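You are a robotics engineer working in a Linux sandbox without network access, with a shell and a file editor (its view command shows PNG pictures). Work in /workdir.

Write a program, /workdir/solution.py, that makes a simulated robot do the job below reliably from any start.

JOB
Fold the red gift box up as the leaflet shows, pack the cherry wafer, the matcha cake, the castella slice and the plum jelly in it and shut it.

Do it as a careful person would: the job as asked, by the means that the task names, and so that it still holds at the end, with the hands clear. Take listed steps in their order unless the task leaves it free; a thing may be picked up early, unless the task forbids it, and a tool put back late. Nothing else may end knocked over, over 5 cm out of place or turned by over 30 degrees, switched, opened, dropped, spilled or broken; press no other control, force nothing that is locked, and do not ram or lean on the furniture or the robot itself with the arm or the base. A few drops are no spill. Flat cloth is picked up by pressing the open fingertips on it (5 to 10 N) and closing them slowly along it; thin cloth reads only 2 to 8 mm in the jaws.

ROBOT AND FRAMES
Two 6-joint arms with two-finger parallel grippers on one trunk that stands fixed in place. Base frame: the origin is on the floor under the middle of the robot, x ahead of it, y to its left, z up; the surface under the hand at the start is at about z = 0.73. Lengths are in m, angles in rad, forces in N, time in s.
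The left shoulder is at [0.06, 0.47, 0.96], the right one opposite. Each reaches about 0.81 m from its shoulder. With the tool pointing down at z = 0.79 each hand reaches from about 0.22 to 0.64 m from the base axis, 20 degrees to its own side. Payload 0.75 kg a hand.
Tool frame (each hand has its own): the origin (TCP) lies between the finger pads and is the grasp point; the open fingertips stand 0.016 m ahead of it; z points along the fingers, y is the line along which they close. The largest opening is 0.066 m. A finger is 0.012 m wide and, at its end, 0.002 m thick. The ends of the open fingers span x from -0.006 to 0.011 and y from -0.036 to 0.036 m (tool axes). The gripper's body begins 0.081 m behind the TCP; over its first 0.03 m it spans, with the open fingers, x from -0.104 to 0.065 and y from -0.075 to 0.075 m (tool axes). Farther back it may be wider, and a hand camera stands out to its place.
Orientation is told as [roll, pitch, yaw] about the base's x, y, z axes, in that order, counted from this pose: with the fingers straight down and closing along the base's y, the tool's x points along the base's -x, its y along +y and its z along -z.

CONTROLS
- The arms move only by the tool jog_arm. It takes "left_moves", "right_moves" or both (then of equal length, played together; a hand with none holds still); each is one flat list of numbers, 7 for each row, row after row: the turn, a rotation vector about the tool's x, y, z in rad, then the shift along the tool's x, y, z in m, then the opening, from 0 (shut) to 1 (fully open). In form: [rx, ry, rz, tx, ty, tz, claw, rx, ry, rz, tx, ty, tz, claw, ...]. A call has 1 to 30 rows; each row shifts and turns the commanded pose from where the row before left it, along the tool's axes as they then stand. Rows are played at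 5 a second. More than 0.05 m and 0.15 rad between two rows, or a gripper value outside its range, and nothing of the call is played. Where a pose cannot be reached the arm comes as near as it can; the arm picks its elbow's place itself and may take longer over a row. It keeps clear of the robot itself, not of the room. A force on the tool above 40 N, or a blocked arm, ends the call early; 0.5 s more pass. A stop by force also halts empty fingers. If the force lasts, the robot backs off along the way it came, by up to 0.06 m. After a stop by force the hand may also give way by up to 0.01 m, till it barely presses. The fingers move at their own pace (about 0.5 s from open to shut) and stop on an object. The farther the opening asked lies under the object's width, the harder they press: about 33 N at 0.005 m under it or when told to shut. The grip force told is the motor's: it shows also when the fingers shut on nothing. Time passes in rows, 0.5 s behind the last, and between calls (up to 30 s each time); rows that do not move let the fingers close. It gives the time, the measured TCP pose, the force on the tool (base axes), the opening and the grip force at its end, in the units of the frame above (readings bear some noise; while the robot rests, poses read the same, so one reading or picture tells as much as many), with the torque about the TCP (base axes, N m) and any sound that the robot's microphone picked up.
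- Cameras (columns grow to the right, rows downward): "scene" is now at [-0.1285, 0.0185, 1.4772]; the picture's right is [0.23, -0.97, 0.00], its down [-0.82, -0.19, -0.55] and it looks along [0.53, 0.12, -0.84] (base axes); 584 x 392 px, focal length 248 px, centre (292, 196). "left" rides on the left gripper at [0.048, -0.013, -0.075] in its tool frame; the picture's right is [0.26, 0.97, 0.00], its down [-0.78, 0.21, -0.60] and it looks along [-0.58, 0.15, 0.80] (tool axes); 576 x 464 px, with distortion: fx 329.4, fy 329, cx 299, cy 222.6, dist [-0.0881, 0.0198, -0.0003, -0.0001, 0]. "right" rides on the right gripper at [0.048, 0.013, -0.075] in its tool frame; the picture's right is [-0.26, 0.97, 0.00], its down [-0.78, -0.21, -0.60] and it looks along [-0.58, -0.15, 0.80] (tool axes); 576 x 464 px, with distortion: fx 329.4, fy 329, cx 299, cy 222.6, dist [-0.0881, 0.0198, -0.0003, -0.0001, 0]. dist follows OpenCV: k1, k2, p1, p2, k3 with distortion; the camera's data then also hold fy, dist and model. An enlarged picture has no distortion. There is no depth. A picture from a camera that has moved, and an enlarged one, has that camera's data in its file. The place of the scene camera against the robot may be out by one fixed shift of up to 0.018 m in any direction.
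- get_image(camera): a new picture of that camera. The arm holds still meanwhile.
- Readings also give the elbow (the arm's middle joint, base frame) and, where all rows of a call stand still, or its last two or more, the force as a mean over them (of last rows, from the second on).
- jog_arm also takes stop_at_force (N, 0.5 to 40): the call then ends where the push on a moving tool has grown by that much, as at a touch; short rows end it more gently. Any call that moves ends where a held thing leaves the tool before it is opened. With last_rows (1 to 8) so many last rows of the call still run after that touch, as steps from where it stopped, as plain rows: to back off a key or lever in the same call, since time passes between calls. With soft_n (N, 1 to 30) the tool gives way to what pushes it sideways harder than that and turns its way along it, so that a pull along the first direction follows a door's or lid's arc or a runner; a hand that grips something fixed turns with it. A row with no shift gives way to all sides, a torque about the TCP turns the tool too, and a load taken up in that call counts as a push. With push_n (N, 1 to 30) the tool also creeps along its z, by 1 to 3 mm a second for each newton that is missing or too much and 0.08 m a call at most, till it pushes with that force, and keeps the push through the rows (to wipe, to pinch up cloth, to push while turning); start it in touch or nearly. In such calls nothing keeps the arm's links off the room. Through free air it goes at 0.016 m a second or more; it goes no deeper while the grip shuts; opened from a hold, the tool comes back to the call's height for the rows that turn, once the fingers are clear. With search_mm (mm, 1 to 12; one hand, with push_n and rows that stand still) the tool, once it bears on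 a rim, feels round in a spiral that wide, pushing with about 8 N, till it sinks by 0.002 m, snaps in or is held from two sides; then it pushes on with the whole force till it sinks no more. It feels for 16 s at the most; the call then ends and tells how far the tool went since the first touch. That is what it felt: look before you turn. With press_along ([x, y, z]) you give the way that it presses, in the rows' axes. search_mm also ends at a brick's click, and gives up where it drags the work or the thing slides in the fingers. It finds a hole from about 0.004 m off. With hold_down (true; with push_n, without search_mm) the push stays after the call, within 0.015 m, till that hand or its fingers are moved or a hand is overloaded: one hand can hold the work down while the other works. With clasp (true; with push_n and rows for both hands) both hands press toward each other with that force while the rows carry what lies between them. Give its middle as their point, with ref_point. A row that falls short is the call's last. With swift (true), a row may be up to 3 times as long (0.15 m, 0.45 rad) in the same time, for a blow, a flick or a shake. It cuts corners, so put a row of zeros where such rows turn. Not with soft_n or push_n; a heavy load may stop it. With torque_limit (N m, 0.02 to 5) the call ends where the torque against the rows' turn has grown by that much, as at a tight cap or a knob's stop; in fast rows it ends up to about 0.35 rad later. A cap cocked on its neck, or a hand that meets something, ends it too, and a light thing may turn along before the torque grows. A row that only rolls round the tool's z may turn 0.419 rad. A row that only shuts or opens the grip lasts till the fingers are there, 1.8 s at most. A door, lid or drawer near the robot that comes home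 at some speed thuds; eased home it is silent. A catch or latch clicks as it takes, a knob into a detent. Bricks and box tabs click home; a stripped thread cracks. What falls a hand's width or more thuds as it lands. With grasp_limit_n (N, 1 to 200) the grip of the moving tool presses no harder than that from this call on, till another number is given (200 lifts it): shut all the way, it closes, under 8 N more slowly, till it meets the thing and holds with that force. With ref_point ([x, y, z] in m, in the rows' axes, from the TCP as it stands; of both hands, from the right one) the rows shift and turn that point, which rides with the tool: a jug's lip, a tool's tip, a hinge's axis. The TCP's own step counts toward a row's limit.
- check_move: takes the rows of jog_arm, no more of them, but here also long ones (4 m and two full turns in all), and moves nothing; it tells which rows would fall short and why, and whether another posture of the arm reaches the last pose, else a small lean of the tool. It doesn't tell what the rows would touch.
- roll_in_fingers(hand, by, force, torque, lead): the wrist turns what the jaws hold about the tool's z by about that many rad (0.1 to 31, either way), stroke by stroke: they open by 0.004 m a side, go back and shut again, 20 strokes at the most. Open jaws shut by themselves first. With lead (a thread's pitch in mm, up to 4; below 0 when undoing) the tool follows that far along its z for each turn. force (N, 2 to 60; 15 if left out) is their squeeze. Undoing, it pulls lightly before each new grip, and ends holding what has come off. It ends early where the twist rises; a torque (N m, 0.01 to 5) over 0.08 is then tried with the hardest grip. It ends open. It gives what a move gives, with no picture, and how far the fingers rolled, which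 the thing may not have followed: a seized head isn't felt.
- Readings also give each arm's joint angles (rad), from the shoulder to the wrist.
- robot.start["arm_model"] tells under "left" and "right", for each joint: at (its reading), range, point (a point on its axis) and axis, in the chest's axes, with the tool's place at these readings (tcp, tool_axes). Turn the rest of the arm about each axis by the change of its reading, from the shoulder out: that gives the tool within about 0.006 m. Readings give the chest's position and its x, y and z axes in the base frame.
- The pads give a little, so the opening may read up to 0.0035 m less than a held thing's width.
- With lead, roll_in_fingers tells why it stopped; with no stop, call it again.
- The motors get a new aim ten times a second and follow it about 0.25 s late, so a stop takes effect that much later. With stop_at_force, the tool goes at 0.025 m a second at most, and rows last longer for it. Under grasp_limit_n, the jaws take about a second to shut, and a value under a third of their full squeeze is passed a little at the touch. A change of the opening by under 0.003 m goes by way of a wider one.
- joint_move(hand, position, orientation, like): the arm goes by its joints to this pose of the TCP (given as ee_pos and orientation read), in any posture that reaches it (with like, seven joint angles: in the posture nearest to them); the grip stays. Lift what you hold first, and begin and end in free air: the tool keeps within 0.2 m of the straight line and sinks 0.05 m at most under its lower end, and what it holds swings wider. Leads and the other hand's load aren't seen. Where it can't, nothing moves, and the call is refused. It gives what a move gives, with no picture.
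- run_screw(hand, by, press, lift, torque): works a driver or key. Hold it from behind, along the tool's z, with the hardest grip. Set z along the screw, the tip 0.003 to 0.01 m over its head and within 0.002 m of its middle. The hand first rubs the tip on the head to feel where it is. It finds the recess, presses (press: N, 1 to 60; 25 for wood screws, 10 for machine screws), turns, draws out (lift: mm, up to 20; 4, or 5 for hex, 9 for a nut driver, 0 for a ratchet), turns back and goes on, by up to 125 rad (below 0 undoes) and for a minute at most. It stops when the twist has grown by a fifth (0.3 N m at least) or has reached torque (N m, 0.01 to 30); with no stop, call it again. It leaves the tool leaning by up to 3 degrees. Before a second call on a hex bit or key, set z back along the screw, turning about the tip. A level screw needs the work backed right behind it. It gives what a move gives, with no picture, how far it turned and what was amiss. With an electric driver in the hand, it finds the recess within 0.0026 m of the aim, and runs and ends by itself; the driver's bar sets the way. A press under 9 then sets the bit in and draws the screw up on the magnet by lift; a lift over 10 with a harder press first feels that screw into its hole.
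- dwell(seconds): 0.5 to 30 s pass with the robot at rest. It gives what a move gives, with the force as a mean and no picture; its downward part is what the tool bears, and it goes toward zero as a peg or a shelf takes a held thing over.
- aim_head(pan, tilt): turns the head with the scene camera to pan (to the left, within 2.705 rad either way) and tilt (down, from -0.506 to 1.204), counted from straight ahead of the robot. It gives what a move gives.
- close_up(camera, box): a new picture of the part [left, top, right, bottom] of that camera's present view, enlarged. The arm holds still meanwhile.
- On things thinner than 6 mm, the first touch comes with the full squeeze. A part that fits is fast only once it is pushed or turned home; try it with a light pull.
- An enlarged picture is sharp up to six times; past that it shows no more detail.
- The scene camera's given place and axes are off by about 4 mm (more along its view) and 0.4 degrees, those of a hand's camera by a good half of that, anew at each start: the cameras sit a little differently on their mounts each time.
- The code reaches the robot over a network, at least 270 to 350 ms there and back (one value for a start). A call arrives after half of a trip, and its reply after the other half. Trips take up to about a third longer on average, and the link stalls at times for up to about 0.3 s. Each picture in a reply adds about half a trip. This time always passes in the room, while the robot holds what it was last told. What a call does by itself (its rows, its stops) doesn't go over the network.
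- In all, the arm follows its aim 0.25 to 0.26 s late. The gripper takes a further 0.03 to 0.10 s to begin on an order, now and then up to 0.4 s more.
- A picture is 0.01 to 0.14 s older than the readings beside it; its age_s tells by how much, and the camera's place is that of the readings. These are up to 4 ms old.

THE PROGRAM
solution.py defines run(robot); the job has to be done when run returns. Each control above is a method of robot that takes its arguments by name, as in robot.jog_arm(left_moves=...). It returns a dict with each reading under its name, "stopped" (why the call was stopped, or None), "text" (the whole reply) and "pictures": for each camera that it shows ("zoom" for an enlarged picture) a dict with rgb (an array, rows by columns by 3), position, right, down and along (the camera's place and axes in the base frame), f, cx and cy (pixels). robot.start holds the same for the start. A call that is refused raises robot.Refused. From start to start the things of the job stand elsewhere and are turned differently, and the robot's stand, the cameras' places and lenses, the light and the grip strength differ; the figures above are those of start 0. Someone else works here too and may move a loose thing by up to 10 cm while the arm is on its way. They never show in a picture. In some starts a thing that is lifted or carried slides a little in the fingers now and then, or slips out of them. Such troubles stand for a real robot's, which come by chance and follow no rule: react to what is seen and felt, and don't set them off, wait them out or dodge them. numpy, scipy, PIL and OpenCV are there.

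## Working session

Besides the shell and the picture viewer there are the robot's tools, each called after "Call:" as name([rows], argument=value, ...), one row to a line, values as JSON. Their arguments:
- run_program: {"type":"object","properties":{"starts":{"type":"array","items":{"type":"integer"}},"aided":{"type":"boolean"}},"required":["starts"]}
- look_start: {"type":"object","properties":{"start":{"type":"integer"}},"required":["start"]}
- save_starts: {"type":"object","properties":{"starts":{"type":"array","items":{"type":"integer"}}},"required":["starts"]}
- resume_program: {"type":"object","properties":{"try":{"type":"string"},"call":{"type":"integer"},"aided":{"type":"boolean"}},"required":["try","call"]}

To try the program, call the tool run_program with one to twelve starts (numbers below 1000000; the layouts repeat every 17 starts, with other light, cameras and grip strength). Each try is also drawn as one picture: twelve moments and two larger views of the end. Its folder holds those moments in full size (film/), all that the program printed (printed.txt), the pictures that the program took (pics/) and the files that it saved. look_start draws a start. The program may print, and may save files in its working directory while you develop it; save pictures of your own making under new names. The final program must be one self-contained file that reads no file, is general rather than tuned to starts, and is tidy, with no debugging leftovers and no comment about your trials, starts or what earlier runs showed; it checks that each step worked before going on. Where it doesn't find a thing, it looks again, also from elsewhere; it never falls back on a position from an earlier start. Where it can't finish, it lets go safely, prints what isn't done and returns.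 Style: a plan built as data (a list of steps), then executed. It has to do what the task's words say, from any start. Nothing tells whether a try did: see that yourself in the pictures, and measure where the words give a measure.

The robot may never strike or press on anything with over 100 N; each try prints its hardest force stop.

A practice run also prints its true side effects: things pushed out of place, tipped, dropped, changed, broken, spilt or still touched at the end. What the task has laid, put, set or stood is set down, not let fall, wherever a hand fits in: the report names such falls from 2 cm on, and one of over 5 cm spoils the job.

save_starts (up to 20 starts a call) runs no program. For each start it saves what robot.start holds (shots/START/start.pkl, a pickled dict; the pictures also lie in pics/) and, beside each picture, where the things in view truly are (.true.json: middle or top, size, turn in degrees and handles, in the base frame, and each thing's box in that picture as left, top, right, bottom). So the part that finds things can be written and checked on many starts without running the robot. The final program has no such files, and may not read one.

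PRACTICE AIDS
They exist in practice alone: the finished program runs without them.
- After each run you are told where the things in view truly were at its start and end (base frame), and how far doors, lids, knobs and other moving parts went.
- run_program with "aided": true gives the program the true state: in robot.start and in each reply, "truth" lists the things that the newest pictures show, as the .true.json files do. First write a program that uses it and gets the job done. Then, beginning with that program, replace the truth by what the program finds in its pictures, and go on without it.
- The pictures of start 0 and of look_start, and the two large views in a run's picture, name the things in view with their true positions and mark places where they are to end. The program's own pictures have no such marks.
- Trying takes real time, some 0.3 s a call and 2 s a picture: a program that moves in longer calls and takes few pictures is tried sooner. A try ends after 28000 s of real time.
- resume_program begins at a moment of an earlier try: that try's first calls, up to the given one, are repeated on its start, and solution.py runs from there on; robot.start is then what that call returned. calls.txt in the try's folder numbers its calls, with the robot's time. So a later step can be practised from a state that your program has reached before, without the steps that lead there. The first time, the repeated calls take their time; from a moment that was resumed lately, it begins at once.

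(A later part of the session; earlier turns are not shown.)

```bash
cd /workdir; cat src/a_geometry.py src/b_arm.py
```

```text
import re
from collections import namedtuple
from itertools import product

import cv2
import numpy as np
from scipy.ndimage import map_coordinates
from scipy.spatial.distance import cdist
from scipy.spatial.transform import Rotation

MM = 0.001
TABLE = 0.730                       # height of the table top
CARD = 3 * MM                       # thickness of the card
UP = np.array([0.0, 0.0, 1.0])
HANDS = ("left", "right")
OTHER = dict(zip(HANDS, HANDS[::-1]))
SIDE = {"left": 1, "right": -1}


class Trouble(Exception):
    """A step could not be done."""


# ---------------------------------------------------------------- geometry

def vec(*a):
    return np.array(a, float)


def unit(v):
    v = np.asarray(v, float)
    return v / np.linalg.norm(v)


def turn(v):
    """Rotation matrix of a rotation vector."""
    return cv2.Rodrigues(np.asarray(v, float))[0]


def turns(axis, angles):
    """Rotation matrices about one axis by many angles."""
    k, angles = np.cross(np.eye(3), axis), np.asarray(angles)[..., None, None]
    return np.eye(3) + np.sin(angles) * k + (1 - np.cos(angles)) * (k @ k)


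def turn_of(m):
    """Rotation vector of a rotation matrix."""
    return Rotation.from_matrix(m).as_rotvec()


def axes(z, y):
    """Tool axes with the fingers along z, closing as nearly along y as can be."""
    z = unit(z)
    y = unit(np.asarray(y, float) - z * (z @ np.asarray(y, float)))
    return np.stack([np.cross(y, z), y, z], 1)


def sind(a):
    return np.sin(np.radians(a))


def cosd(a):
    return np.cos(np.radians(a))


def wrap(a, period=2 * np.pi):
    return (a + period / 2) % period - period / 2


def excess(value, easy, hard):
    """A cost that is 0 up to the easy value and 1 at the hard one."""
    return np.maximum((value - easy) / (hard - easy), 0) ** 2


def solve(residual, x, step, rounds=4):
    """Gauss-Newton least squares; gives the solution and its information matrix."""
    x = np.array(x, float)
    step = np.broadcast_to(step, x.shape)
    for _ in range(rounds):
        r = residual(x)
        jac = np.stack([(residual(x + d) - r) / s for d, s in zip(np.diag(step), step)], 1)
        x = x - np.linalg.lstsq(jac, r, rcond=None)[0]
    return x, jac.T @ jac


DOWNWARD = axes(-UP, (0, 1, 0))
from a_geometry import *  # DEV
# -------------------------------------------------------------------- arms

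JOINTS = [0, 1, 3, 4, 5, 6]                             # the model's third joint is fixed
STIFFNESS = vec(43, 265, 227, 10, 37, 10)               # N m / rad of the joint servos
FRICTION = vec(5.0, 1.7, 3.5, 3.0, 1.7, 3.0) * 1e-3     # rad of lag without load
LOAD_FRICTION = 1.9e-3                                  # further rad of lag for each N m
SAG = 3.25e-3                                           # rad for each N m of weight
TIP = vec(0.003, 0, 0.016)                              # middle of the fingers' ends, tool axes
WRIST = vec(0, 0, 0.2)                                  # from the wrist to the TCP, tool axes
REACH = 0.58                                            # of the wrist from the shoulder, with the elbow still bent
JAW = 0.066                                             # widest opening
ROW = 0.2                                               # seconds


class Way:
    """A waypoint: where the tool's point `at` is to be, the tool's axes, its opening and the force to bear there."""

    def __init__(self, p, rot, gap=0.0, force=(0, 0, 0), speed=0.15, at=TIP):
        self.p, self.rot, self.gap, self.at = np.array(p, float), rot, gap, at
        self.force, self.speed = np.array(force, float), speed

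    def but(self, shift=0.0, **changes):
        fields = dict(p=self.p + shift, rot=self.rot, gap=self.gap, force=self.force, speed=self.speed, at=self.at)
        return Way(**{**fields, **changes})

    def backed(self):
        """The waypoint a little up and back from this one, by which the hand comes and goes."""
        return self.but(0.035 * unit(UP - self.rot[:, 2]), force=np.zeros(3), speed=0.15)

    def turned(self, pivot, spin):
        return self.but(p=pivot + turn(spin) @ (self.p - pivot), rot=turn(spin) @ self.rot)

    def towards(self, other, s):
        return Way(self.p + s * (other.p - self.p),
                   turn(s * turn_of(other.rot @ self.rot.T)) @ self.rot,
                   self.gap + s * (other.gap - self.gap),
                   self.force + s * (other.force - self.force), other.speed,
                   self.at + s * (other.at - self.at))

    def rows_to(self, other):
        here = self.p + self.rot @ (other.at - self.at)
        need = max(np.linalg.norm(other.p - here) / (other.speed * ROW),
                   np.linalg.norm(turn_of(other.rot @ self.rot.T)) / 0.11,
                   np.linalg.norm(other.force - self.force) / 3.0,
                   abs(other.gap - self.gap) / 0.02)
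        return max(1, int(np.ceil(need - 1e-6)))


def in_rows(last, paths):
    """The waypoints of each row that leads the hands, in step, from their last waypoints along their paths."""
    fine = {name: [] for name in paths}
    for k in range(max(map(len, paths.values()))):
        goal = {name: path[min(k, len(path) - 1)] for name, path in paths.items()}
        n = max(last[name].rows_to(goal[name]) for name in paths)
        for name in paths:
            fine[name] += [last[name].towards(goal[name], (i + 1) / n) for i in range(n)]
        last = goal
    return fine


def poses(path):
    """TCP places and tool axes along a path, closely enough spaced to follow the wrist."""
    ways = list(path[:1])
    for a, b in zip(path, path[1:]):
        n = int(np.linalg.norm(turn_of(b.rot @ a.rot.T)) / 0.25) + 1
        ways += [a.towards(b, (k + 1) / n) for k in range(n)]
    return np.array([w.p - w.rot @ w.at for w in ways]), np.array([w.rot for w in ways])


class Arm:
    """One arm: its chain, its calibration, and commands that make up for friction and sag."""

    def __init__(self, start, name):
        model, chest = start["arm_model"][name], np.array(start["chest position"])
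        self.name, self.side = name, SIDE[name]
        self.zero = np.array(model["at"])[JOINTS]
        self.limits = np.array(model["range"])[JOINTS]
        self.points = np.array(model["point"])[JOINTS] + chest
        self.hinges = np.array([unit(a) for a in np.array(model["axis"])[JOINTS]])
        self.tcp = np.array(model["tcp"]) + chest
        self.tool = Rotation.from_matrix(np.array(model["tool_axes"]).T).as_matrix()
        self.shoulder = self.points[1]
        self.straight = self.chain(np.zeros(6))
        self.error = np.zeros(17)       # joint zeros, base shift, camera shift, camera turn, base tilt
        self.read(start)
        self.mount = None               # the hand camera's told pose in tool axes
        self.settle(*self.chain(self.q)[:2], self.width)

    def chain(self, q):
        """TCP, tool axes, Jacobian and joint places at these joint angles."""
        rot, shift, places, hinges = np.eye(3), np.zeros(3), [], []
        for hinge, point, angle in zip(self.hinges, self.points, q - self.zero):
            places.append(rot @ point + shift)
            hinges.append(rot @ hinge)
            step = turn(hinge * angle)
            shift = shift + rot @ (point - step @ point)
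            rot = rot @ step
        tcp, places, hinges = rot @ self.tcp + shift, np.array(places), np.array(hinges)
        return tcp, rot @ self.tool, np.vstack([np.cross(hinges, tcp - places).T, hinges.T]), places

    def invert(self, tcp, rot, q):
        """Joint angles near q for a pose, and by how much they miss it."""
        weight = vec(1, 1, 1, 0.2, 0.2, 0.2)
        for _ in range(60):
            p, r, jac, _ = self.chain(q)
            miss = weight * np.r_[tcp - p, turn_of(rot @ r.T)]
            if np.abs(miss).max() < 2e-5:
                break
            jac = jac * weight[:, None]
            step = jac.T @ np.linalg.solve(jac @ jac.T + 1e-5 * np.eye(6), miss)
            q = np.clip(q + step * min(1.0, 0.3 / np.abs(step).max()), *self.limits.T)
        return q, np.linalg.norm(miss)

    def postures(self, tcp, rot):
        """Joint angles along paths of tool poses (the last axis before the vectors runs along a path).

        Gives them for the wrist bent either way, with how ill each path suits the arm (over 1 is doubtful)."""
        _, tool, jac, at = self.straight
        upper, fore, hinges = at[2] - at[1], at[4] - at[2], jac[3:].T
        ahead = np.cross(hinges[1], UP)
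        wrist = tcp - rot @ WRIST - self.shoulder - self.error[6:9]
        a, b, far = np.linalg.norm(upper), np.linalg.norm(fore), np.linalg.norm(wrist, axis=-1)
        span, rise = np.clip(far, 0.05, a + b - 1e-4), np.arcsin(wrist[..., 2] / far)
        pitch = np.arctan2(upper[2], upper @ ahead) - rise - np.arccos((a * a + span ** 2 - b * b) / (2 * a * span))
        droop = np.arctan2(fore[2], fore @ ahead) - rise + np.arccos((b * b + span ** 2 - a * a) / (2 * b * span))
        swing = np.arctan2(np.cross(ahead, wrist) @ hinges[0], wrist @ ahead)
        basis = np.stack([hinges[3], hinges[4], np.cross(hinges[3], hinges[4])], 1)
        m = basis.T @ turns(hinges[1], -droop) @ turns(hinges[0], -swing) @ rot @ tool.T @ basis
        q = np.stack([swing, pitch, droop - pitch, np.arctan2(m[..., 1, 0], -m[..., 2, 0]),
                      np.arccos(np.clip(m[..., 0, 0], -1, 1)),
                      np.arctan2(m[..., 0, 1], m[..., 0, 2]) * np.sign(hinges[3] @ hinges[5])], -1)
        crossed = np.abs(wrap(np.diff(q[..., 3], prepend=q[..., :1, 3]))) > np.pi / 2     # the wrist passes straight
        flipped = (np.cumsum(crossed, -1) % 2 == 1)[..., None]
        other = q * (1, 1, 1, 1, -1, 1) + (0, 0, 0, np.pi, 0, np.pi)
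        q = np.unwrap(np.stack([np.where(flipped, other, q), np.where(flipped, q, other)]), axis=-2)
        middle = (q.max(-2, keepdims=True) + q.min(-2, keepdims=True)) / 2
        q = q + wrap(middle) - middle - self.error[:6]
        room = np.minimum(q - self.limits[:, 0], self.limits[:, 1] - q).min(-1)
        strain = (excess(far, REACH - 0.03, REACH) + excess(np.abs(q[..., 4]), 0.6, 0.25) + excess(room, 0.35, 0.12)
                  + 0.2 * excess(np.abs(q[..., 3]), 1.2, 2.4))
        return q, strain.max(-1)

    def posture(self, path):
        """The best joint angles to begin a path with."""
        q, strain = self.postures(*poses(path))
        starts = q[strain.argsort(), 0]
        for start in starts[:2 * (strain.min() > 1)]:
            try:
                self.track(in_rows({self.name: path[0]}, {self.name: path})[self.name], start)
                return start
            except Trouble:
                continue
        return starts[0]

    def elbow(self, q):
        _, _, jac, at = self.straight
        return self.shoulder + turns(jac[3:, 0], q[..., 0]) @ turns(jac[3:, 1], q[..., 1]) @ (at[2] - at[1])

    def weight_torque(self, q):
        tcp, rot, jac, at = self.chain(q)
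        masses = vec(0, 0.8, 0.35, 0.4, 0.12, 0.45)
        centres = np.array([at[0], (at[1] + at[2]) / 2, 0.4 * at[2] + 0.6 * at[3], (at[3] + at[4]) / 2,
                            (at[4] + at[5]) / 2, tcp - rot @ vec(0.005, 0, 0.1)])
        return np.array([jac[3:, j] @ np.cross(masses[j:] @ (centres[j:] - at[j]), -9.81 * UP)
                         for j in range(6)])

    def read(self, reply):
        rot = Rotation.from_euler("xyz", reply[self.name + "_orientation"]).as_matrix() @ DOWNWARD
        self.q = self.invert(np.array(reply[self.name + "_ee_pos"]), rot,
                             np.array(reply[self.name + "_joint angles"])[JOINTS])[0]
        self.width = reply[self.name + "_width"]
        self.felt = np.array(reply[self.name + "_ft_force"])

    def read_camera(self, place, rot):
        """Joint angles from the camera pose told with a picture, which is newer than the last reading."""
        if self.mount is None:
            tcp, tool = self.chain(self.q)[:2]
            self.mount = (tool.T @ (place - tcp), tool.T @ rot)
        tool = rot @ self.mount[1].T
        self.q = self.invert(place - tool @ self.mount[0], tool, self.q)[0]

    def settle(self, tcp, rot, gap):
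        """Take this commanded pose as the one that the next rows start from."""
        self.command, self.aim, self.sense = (tcp, rot), self.q, np.zeros(6)
        self.way, self.adrift, self.doubtful = Way(*self.tip(), gap), False, False

    def true_tool(self, q, error=None):
        error = self.error if error is None else error
        tcp, rot = self.chain(q + error[:6])[:2]
        tilt = turn((*error[15:], 0))
        return self.shoulder + tilt @ (tcp - self.shoulder) + error[6:9], tilt @ rot

    def tip(self, at=TIP):
        """Where a point of the tool truly is, and the tool's true axes."""
        tcp, rot = self.true_tool(self.q)
        return tcp + rot @ at, rot

    def borne(self):
        """The force that the tool bears, judged by how far it lags behind its waypoint."""
        _, rot, jac, _ = self.chain(self.q)
        lever = jac[:3] + np.cross(jac[3:].T, rot @ self.way.at).T
        return self.way.force + np.linalg.solve(lever / STIFFNESS @ lever.T, self.way.p - self.tip(self.way.at)[0])

    def joints_for(self, way, near, rounds=25):
        """Joint angles near `near` for a waypoint, and by how much the fingertips miss it.

        With the wrist nearly straight or the arm stretched, the tool's axes give way before its tip does."""
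        weight = vec(1, 1, 1, 0.02, 0.02, 0.02)
        damping = vec(0.002, 0.002, 0.002, 0.004, 0.001, 0.001)
        low, high = self.limits[:, 0] + 0.04, self.limits[:, 1] - 0.04
        low[2] = 0.55
        q, tilt = np.array(near, float), turn((*self.error[15:], 0))
        aim, aim_rot = self.shoulder + tilt.T @ (way.p - self.error[6:9] - self.shoulder), tilt.T @ way.rot
        for _ in range(rounds + 2):
            tcp, rot, jac, _ = self.chain(q + self.error[:6])
            miss = np.r_[aim - tcp - rot @ way.at, turn_of(aim_rot @ rot.T)]
            jac[:3] += np.cross(jac[3:].T, rot @ way.at).T
            jac = jac * weight[:, None]
            for _ in range(2):
                step = np.linalg.solve(jac.T @ jac + np.diag(damping ** 2), jac.T @ (weight * miss))
                jac = jac * ~((q <= low) & (step < 0) | (q >= high) & (step > 0))
            q = np.clip(q + step * min(1.0, 0.3 / (np.abs(step).max() + 1e-9)), low, high)
            if np.abs(step).max() < 2e-4:
                break
        return q, np.linalg.norm(miss[:3]), np.linalg.norm(miss[3:])

    def track(self, ways, q):
        """Joint angles along closely spaced waypoints, from q on."""
        steps = []
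        for way in ways:
            q, miss, askew = self.joints_for(way, q, 3)
            if miss > 4 * MM or askew > 0.3:
                raise Trouble("the %s hand cannot reach %s" % (self.name, np.round(way.p, 3)))
            steps.append((way, q))
        return steps

    def sweep(self, path):
        """Waypoints and joint angles that take the fingertips straight to a path's start, the wrist turning evenly."""
        goal = path[0]
        end, miss, _ = self.joints_for(goal, self.posture(path))
        if miss > 4 * MM:
            raise Trouble("the %s hand cannot reach %s" % (self.name, np.round(goal.p, 3)))
        here, change = self.way.but(p=self.way.p + self.way.rot @ (goal.at - self.way.at), at=goal.at), end - self.aim
        count = int(max(np.linalg.norm(goal.p - here.p) / 0.038, np.linalg.norm(change[3:]) / 0.115,
                        np.linalg.norm(turn_of(goal.rot @ here.rot.T)) / 0.1)) + 2
        steps = []
        for s in np.linspace(0, 1, count + 1)[1:]:
            way, q = here.towards(goal, s), self.aim + s * change
            for _ in range(6):
                tcp, rot = self.true_tool(q)
                jac = self.chain(q)[2][:3, :3]
                q[:3] += np.linalg.solve(jac.T @ jac + 1e-3 * np.eye(3), jac.T @ (way.p - tcp - rot @ way.at))
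                q[2] = max(q[2], 0.55)
            steps.append((way.but(rot=rot), q))
        return steps + [(goal, end)]

    def lead(self, q, sense):
        """By how much the joints' aims must lead them against gravity, and against friction in the sense they go."""
        weight = self.weight_torque(q)
        return sense * (FRICTION + LOAD_FRICTION * np.abs(weight)) - SAG * weight

    def stopped(self, q):
        """A stop has made the pose that the arm then had its command: that at q, or if unknown one that it sank from."""
        if q is None:
            q = self.q + self.lead(self.q, np.sign(self.weight_torque(self.q))) * 0.6
        self.command, self.doubtful = self.chain(q)[:2], True

    def row(self, way, q):
        """The jog row that brings the arm to these joint angles while it bears the waypoint's force."""
        self.sense = np.clip(self.sense + (q - self.aim) / 1e-3, -1, 1)
        self.aim, self.way = q, way
        _, rot, jac, _ = self.chain(q)
        push = jac.T @ np.r_[way.force, np.cross(rot @ way.at, way.force)]
        tcp, rot = self.chain(np.clip(q + self.lead(q, self.sense) + push / STIFFNESS, *self.limits.T))[:2]
        last_tcp, last_rot = self.command
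        spin, shift = turn_of(last_rot.T @ rot), last_rot.T @ (tcp - last_tcp)
        spin *= min(1.0, 0.148 / (np.linalg.norm(spin) + 1e-9))
        shift *= min(1.0, 0.049 / (np.linalg.norm(shift) + 1e-9))
        self.command = (last_tcp + last_rot @ shift, last_rot @ turn(spin))
        return [float(a) for a in (*spin, *shift, np.clip(way.gap / JAW, 0, 1))]


class Hands:
    """Both arms, moved along waypoints."""

    def __init__(self, robot):
        self.robot = robot
        self.arms = {name: Arm(robot.start, name) for name in HANDS}
        self.heard = ""

    def __getitem__(self, name):
        return self.arms[name]

    def take(self, reply):
        for arm in self.arms.values():
            arm.read(reply)
        self.heard += " ".join(line for line in reply["text"].splitlines() if line.startswith("heard"))
        self.reply = reply
        return reply

    def move(self, paths, **options):
        """Follow a list of waypoints with each hand named; equally long lists run in step."""
        paths = {name: [path] if isinstance(path, Way) else list(path) for name, path in paths.items()}
        fine = in_rows({name: self[name].way for name in paths}, paths)
        return self.play({name: self[name].track(ways, self[name].aim) for name, ways in fine.items()}, **options)

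    def play(self, steps, carrying=False, **options):
        """Send equally long lists of waypoints and joint angles to the robot.

        Card that slides off the fingers ends a call too; unless something is being carried, the move goes on."""
        done, count = 0, len(next(iter(steps.values())))
        while done < count:
            idle = {name: arm.q for name, arm in self.arms.items() if name not in steps}
            rows = {name + "_moves": [a for step in steps[name][done:done + 30] for a in self[name].row(*step)]
                    for name in steps}
            reply, options = self.take(self.robot.jog_arm(**rows, **options)), {}
            fault = reply["stopped"] or next((key for key in reply if "out of reach" in key), None)
            if not fault:
                done += 30
                continue
            print('FAULT', reply[fault] if fault in reply else fault)  # DEV
            for name in HANDS if reply["stopped"] else steps:
                self[name].stopped(idle.get(name))
            row = re.search(r"row (\d+)", fault)
            if carrying or not row or "left the tool" not in fault:
                for name in steps:
                    arm = self[name]
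                    arm.way, arm.aim, arm.adrift = Way(*arm.tip(), arm.width), arm.q, not reply["stopped"]
                raise Trouble("a move ended early (%s)" % fault)
            done = min(done + int(row.group(1)), count) - 1
            steps = {name: steps[name][done:] + steps[name][-1:] if name in steps
                     else [(arm.way, arm.aim)] * (count - done + 1) for name, arm in self.arms.items()}
            done, count = 0, count - done + 1

    def swing(self, name, path):
        """Go through free air to the start of a path, in the posture that suits the path."""
        return self.play({name: self[name].sweep(path)})

    def jump(self, name, way):
        """Go by the joints to a waypoint in free air; the robot's command is known afterwards."""
        arm = self[name]
        q = arm.joints_for(way, arm.posture([way]))[0]
        tcp, rot = arm.chain(q)[:2]
        self.take(self.robot.joint_move(
            hand=name, position=tcp.tolist(), like=np.insert(q, 2, 0.0).tolist(),
            orientation=Rotation.from_matrix(rot @ DOWNWARD).as_euler("xyz").tolist()))
        arm.settle(tcp, rot, arm.way.gap)
```

```bash
cd /workdir; cat src/c_vision.py
```

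```text
from b_arm import *  # DEV
# ----------------------------------------------------------------- cameras

class View:
    """A picture with its camera."""

    def __init__(self, picture):
        self.rgb = np.asarray(picture["rgb"])
        self.place = np.array(picture["position"], float)
        self.rot = Rotation.from_matrix(np.stack([picture[k] for k in ("right", "down", "along")], 1)).as_matrix()
        self.focal = vec(picture["f"], picture.get("fy", picture["f"]))
        self.centre = vec(picture["cx"], picture["cy"])
        self.dist = np.array(picture.get("dist", np.zeros(5)), float)
        self.told = (self.place, self.rot)
        self.size = vec(self.rgb.shape[1], self.rgb.shape[0])
        self.hidden = np.zeros(self.rgb.shape[:2], bool)
        rgb = cv2.GaussianBlur(self.rgb.astype(np.float32), (0, 0), 0.7)
        self.red = rgb[..., 0] - rgb[..., 1:].max(2)
        self.smooth = rgb

    def project(self, points, pose=None):
        place, rot = pose or (self.place, self.rot)
        local = (np.asarray(points) - place) @ rot
        flat = local[..., :2] / np.maximum(local[..., 2:], 1e-3)
        r2 = np.minimum((flat ** 2).sum(-1, keepdims=True), 3.0)
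        return self.centre + self.focal * flat * (1 + self.dist[0] * r2 + self.dist[1] * r2 ** 2)

    def rays(self, pixels):
        bent = (np.asarray(pixels, float) - self.centre) / self.focal
        flat = bent
        for _ in range(8):
            r2 = (flat ** 2).sum(-1, keepdims=True)
            flat = bent / (1 + self.dist[0] * r2 + self.dist[1] * r2 ** 2)
        return np.concatenate([flat, np.ones_like(flat[..., :1])], -1) @ self.rot.T

    def on_level(self, pixels, z):
        rays = self.rays(pixels)
        return self.place + rays * (z - self.place[2]) / rays[..., 2:]

    def sample(self, image, pixels, outside=np.nan):
        return map_coordinates(image, [pixels[..., 1] - 0.5, pixels[..., 0] - 0.5], order=1, cval=outside)

    def shows(self, pixels):
        inside = ((pixels > 2) & (pixels < self.size - 2)).all(-1)
        at = np.clip(pixels, 0, self.size - 1).astype(int)
        return inside & ~self.hidden[at[..., 1], at[..., 0]]

    def card(self):
        """Mask of what has the card's red."""
        r, g, b = np.moveaxis(self.smooth, 2, 0)
        return (self.red > np.maximum(0.27 * r, 11)) & (g - b < 0.3 * (r - b))


def nudged(pose, change):
    return pose[0] + change[:3], turn(change[3:]) @ pose[1]


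def find_edges(view, pixels, normals, reach):
    """Along each outward normal, where red ends: the pixel, and whether there is such an edge."""
    steps = np.arange(-reach - 2, reach + 2.1, 0.5)
    profile = view.sample(view.red, pixels[:, None] + steps[:, None] * normals[:, None])
    drop, steps = np.nan_to_num(profile[:, :-4] - profile[:, 4:]), steps[2:-2]
    best, each = np.argmax(drop * (1 - 0.3 * np.abs(steps) / reach), 1), np.arange(len(pixels))
    near = np.clip(best[:, None] + np.arange(-3, 4), 0, len(steps) - 1)
    weight = np.maximum(drop[each[:, None], near], 0) ** 2 + 1e-9
    found = pixels + normals * ((weight * steps[near]).sum(1) / weight.sum(1))[:, None]
    return found, (drop[each, best] > 22) & view.shows(found)


# --------------------------------------------------------------- the blank

# Half of the flat blank's outline and one of its slots, in mm: u across, v from the floor's middle to the lid.
OUTLINE = np.array([
    (70.8, 323.3), (82.4, 283.7), (87.9, 283.8), (88, 276.7), (127.3, 261.1), (127.3, 180.3), (118.7, 163.3),
    (108.6, 148.7), (99.6, 140.4), (93.4, 137.4), (87.9, 136.7), (87.9, 130.8), (91.7, 130.8), (91.7, 81),
    (95.1, 79), (95.1, 134.1), (127.9, 134.1), (138, 113.9), (138, 79), (139.9, 79), (139.9, -79), (138, -79),
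    (138, -118.5), (128.1, -138.6), (95.2, -138.6), (95.2, -79), (92.5, -81), (93.4, -130), (89.3, -130),
    (86.3, -183.2), (68, -183.2), (66, -186.3), (34, -186.3), (32, -183.2)]) * MM
SLOT = np.array([(32.1, -72.9), (68.9, -72.9), (68.9, -77.5), (32.1, -77.5)]) * MM
BLANK = np.vstack([OUTLINE, OUTLINE[::-1] * (-1, 1)])


def along_edges(rings, pitch=5 * MM):
    """Points along closed polygons, with the outward normal at each."""
    points, normals = [], []
    for ring in rings:
        for a, b in zip(ring, np.roll(ring, -1, 0)):
            n = int(np.linalg.norm(b - a) / pitch + 0.1)
            d = unit(b - a)
            points += [a + (b - a) * (k + 0.5) / n for k in range(n)]
            normals += [(-d[1], d[0])] * n
    return np.array(points), np.array(normals)


RIM, RIM_OUT = along_edges([BLANK, SLOT[::-1], SLOT * (-1, 1)])


def laid(place, flat, z=TABLE + CARD):
    """Points of the flat blank lying at place = (x, y, yaw)."""
    c, s = np.cos(place[2]), np.sin(place[2])
    return np.stack([place[0] + c * flat[..., 0] - s * flat[..., 1],
                     place[1] + s * flat[..., 0] + c * flat[..., 1], z + 0 * flat[..., 0]], -1)


def match_blank(view, pose, place, reach):
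    """Match the blank's rim to edges in the picture: the rim points, their pixels, normals, and the count in view."""
    pixels = view.project(laid(place, RIM), pose)
    tangent = view.project(laid(place, RIM + RIM_OUT[:, ::-1] * (MM, -MM)), pose) - pixels
    outward = view.project(laid(place, RIM + RIM_OUT * MM), pose) - pixels
    normals = tangent[:, ::-1] * (-1, 1) / (np.linalg.norm(tangent, axis=1, keepdims=True) + 1e-9)
    normals *= np.sign((normals * outward).sum(1, keepdims=True))
    found, good = find_edges(view, pixels, normals, reach)
    rays = laid(place, RIM) - pose[0]
    ahead = rays @ pose[1][:, 2] > 0.6 * np.linalg.norm(rays, axis=1)
    good &= ahead
    return RIM[good], found[good], normals[good], (view.shows(pixels) & ahead).sum()


def fit_blank(view, model, x, spread, reaches):
    """Fit x, for which model(x) gives the camera's pose and the blank's place, to the blank's rim.

    Gives x, its information matrix, the number of rim points that agree, and their share of those in view."""
    first = np.array(x, float)
    for reach in reaches:
        rim, found, normals, seen = match_blank(view, *model(x), reach)
        if len(rim) < 12:
            return first, np.zeros((len(first),) * 2), 0, 0.0

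        def gaps(x):
            pose, place = model(x)
            return ((view.project(laid(place, rim), pose) - found) * normals).sum(1)

        for _ in range(3):
            weight = 1 / np.hypot(max(0.4, reach / 5), gaps(x))
            x, info = solve(lambda x: np.r_[weight * gaps(x), (x - first) / spread], x, 1e-5, 1)
    agree = (np.abs(gaps(x)) < 1.0).sum()
    return x, info, agree, agree / max(seen, 1)


def rough_blank(view):
    """Place of the flat blank, from the overlap of its shape with the red on the table."""
    cell = 4 * MM
    xs, ys = np.arange(0.05, 0.95, cell), np.arange(-0.65, 0.65, cell)
    grid = np.stack([*np.meshgrid(xs, ys), np.full((len(ys), len(xs)), TABLE + CARD)], -1)
    red = view.sample(view.card().astype(np.float32), view.project(grid), 0.0)
    half, best = 85, (0.0, None)
    red = cv2.copyMakeBorder(red, half, half, half, half, cv2.BORDER_CONSTANT)
    for yaw in np.radians(np.arange(0, 360, 3)):
        shape = np.zeros((2 * half + 1,) * 2, np.float32)
        cv2.fillPoly(shape, [np.round(laid((0, 0, yaw), BLANK)[:, :2] / cell + half).astype(np.int32)], 1.0)
        shape = (2 * shape - cv2.dilate(shape, np.ones((9, 9)))) / shape.sum()
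        _, score, _, at = cv2.minMaxLoc(cv2.matchTemplate(red, shape, cv2.TM_CCORR))
        if score > best[0]:
            best = (score, vec(xs[at[0]], ys[at[1]], yaw))
    return best[1] if best[0] > 0.6 else None


# --------------------------------------------------------------- the table

class Room:
    """What is free on the table, from a scene picture and the outlines of the card that lies there."""

    CELL = 5 * MM
    CORNER = vec(0.1, -0.75)
    LOW = 0.03                      # height of the trays with the sweets on them

    def __init__(self, view, outlines):
        xs, ys = (low + self.CELL * np.arange(n) for low, n in zip(self.CORNER, (160, 300)))
        x, y = np.meshgrid(xs, ys, indexing="ij")
        pixels = view.project(np.stack([x, y, np.full(x.shape, TABLE)], -1))
        rgb = np.stack([view.sample(view.smooth[..., k], pixels, 0.0) for k in range(3)], -1)
        card = (view.sample(view.card().astype(np.float32), pixels, 0.0) * (x < 0.62) > 0.5).astype(np.uint8)
        for outline in outlines:
            seen = view.on_level(view.project(outline), TABLE)[:, :2]
            cv2.fillPoly(card, [np.round((seen - self.CORNER) / self.CELL).astype(np.int32)[:, ::-1]], 1)
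        card = cv2.dilate(card, np.ones((5, 5))) > 0
        around = (cv2.dilate(card.astype(np.uint8), np.ones((15, 15))) > 0) & ~card
        light = rgb.sum(-1)
        hue = (rgb[..., 1] - rgb[..., ::2].mean(-1)) / (light + 1)
        bare = np.abs(hue / np.median(hue[around]) - 1) < 0.5
        bare &= (light > 0.5 * np.median(light[around])) & (light < 1.35 * np.median(light[around]))
        rows = (bare | card)[:, np.abs(ys) < 0.25].mean(1) > 0.6
        self.front = xs[np.argmax(rows & np.roll(rows, -8))]
        top = (bare & (rgb[..., 1] > 1.08 * rgb[..., 0]) & (x > self.front)).astype(np.uint8)
        top = cv2.morphologyEx(top, cv2.MORPH_OPEN, np.ones((7, 7)))
        self.outline = cv2.convexHull(np.float32(np.argwhere(top | card) * self.CELL + self.CORNER))
        things = cv2.morphologyEx((~bare & ~card & (x > self.front + 0.01)).astype(np.uint8), cv2.MORPH_OPEN,
                                  np.ones((3, 3)))
        self.to_any, self.to_tall = (self.CELL * cv2.distanceTransform(1 - mask, cv2.DIST_L2, 5)
                                     for mask in (things, things * (x > 0.62)))

    def gap(self, points, radius=0.0):
        """How far balls at these points stay from the things on the table."""
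        cells = np.clip((points[..., :2] - self.CORNER) / self.CELL + 0.5, 0, np.subtract(self.to_any.shape, 1))
        at = tuple(np.moveaxis(cells.astype(int), -1, 0))
        over = np.maximum(points[..., 2] - TABLE - self.LOW, 0)
        return np.minimum(np.hypot(self.to_any[at], over), self.to_tall[at]) - radius


# -------------------------------------------------------------- the sweets

# Width and length (mm); hues (degrees) and saturations of the wrapper; the side of the box that it goes to, and its u.
Sweet = namedtuple("Sweet", "width length hues saturations hand u")
Find = namedtuple("Find", "score foot yaw")
SWEETS = {
    "cherry wafer": Sweet(52, 52, (-60, 12), (0.0, 0.48), "left", -35),
    "matcha cake": Sweet(40, 60, (72, 122), (0.3, 1.0), "right", -35),
    "castella slice": Sweet(38, 62, (38, 70), (0.12, 1.0), "left", 36),
    "plum jelly": Sweet(46, 46, (245, 302), (0.15, 1.0), "right", 36),
}
FOOT = TABLE + 4 * MM       # height of a tray's bottom
TALL = 19 * MM              # height of a sweet


def sweet_mask(view, name):
    """Mask of what has a sweet's colour; a pale one may look white in bright light."""
    hue, saturation, light = np.moveaxis(cv2.cvtColor(view.smooth / 255, cv2.COLOR_RGB2HSV), 2, 0)
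    (first, last), (pale, deep) = SWEETS[name].hues, SWEETS[name].saturations
    mask = ((hue - first) % 360 < last - first) & (saturation > pale) & (saturation < deep)
    mask &= light > np.where(saturation > 0.28, 0.24, 0.7)
    return mask | (pale == 0) & (saturation < 0.1) & (light > 0.9)


def from_above(view, name, xs, ys):
    """A sweet's mask on a grid at the height of its top."""
    x, y = np.meshgrid(xs, ys)
    pixels = view.project(np.stack([x, y, np.full(x.shape, FOOT + TALL)], -1))
    return view.sample(sweet_mask(view, name).astype(np.float32), pixels, 0.0)


def sweet_guesses(view, name, table):
    """Points within the table's outline where a picture shows a blob of a sweet's colour and size."""
    xs, ys = np.arange(0.18, 0.74, 4 * MM), np.arange(-0.74, 0.74, 4 * MM)
    seen = from_above(view, name, xs, ys)
    blob = cv2.GaussianBlur(seen, (0, 0), 3) - 1.5 * cv2.blur(seen, (29, 29))
    peaks = np.argwhere((blob >= cv2.dilate(blob, np.ones((15, 15)))) & (blob > 0.15))
    points = [vec(xs[column], ys[row], FOOT) for row, column in sorted(peaks, key=lambda at: -blob[tuple(at)])]
    return [p for p in points if p[0] < 0.63 and cv2.pointPolygonTest(table, tuple(p[:2]), True) > 0.02][:3]


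def spot_sweet(view, name, near):
    """How well a picture shows a sweet within 45 mm of a point (1 at best), and the sweet's foot and turn."""
    offsets, top = np.arange(-100, 101) * MM, vec(near[0], near[1], FOOT + TALL)
    seen = cv2.morphologyEx(from_above(view, name, top[0] + offsets, top[1] + offsets), cv2.MORPH_CLOSE,
                            np.ones((7, 7)))

    def match(yaw):
        corners = laid((0, 0, yaw), vec((1, 1), (1, -1), (-1, -1), (-1, 1)) * SWEETS[name][:2] * MM / 2, 0.0)
        corners = np.vstack([corners, view.on_level(view.project(top + corners - TALL * UP), top[2]) - top])
        hull = cv2.convexHull(np.round((corners[:, :2] / MM + 55) * 16).astype(np.int32))
        shape = cv2.fillConvexPoly(np.zeros((111, 111), np.float32), hull, 1.0, 8, 4)
        shape = (2 * shape - cv2.dilate(shape, np.ones((17, 17)))) / shape.sum()
        _, score, _, at = cv2.minMaxLoc(cv2.matchTemplate(seen, shape, cv2.TM_CCORR))
        return Find(score, top + (vec(*at, 0) - (45, 45, 0)) * MM - TALL * UP, yaw)

    rough = best_find(map(match, np.radians(np.arange(0, 180, 6))))
    return best_find(map(match, rough.yaw + np.radians(np.arange(-4, 5))))


def best_find(finds):
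    return max(finds, key=lambda find: find.score, default=Find(0.0, None, None))
```

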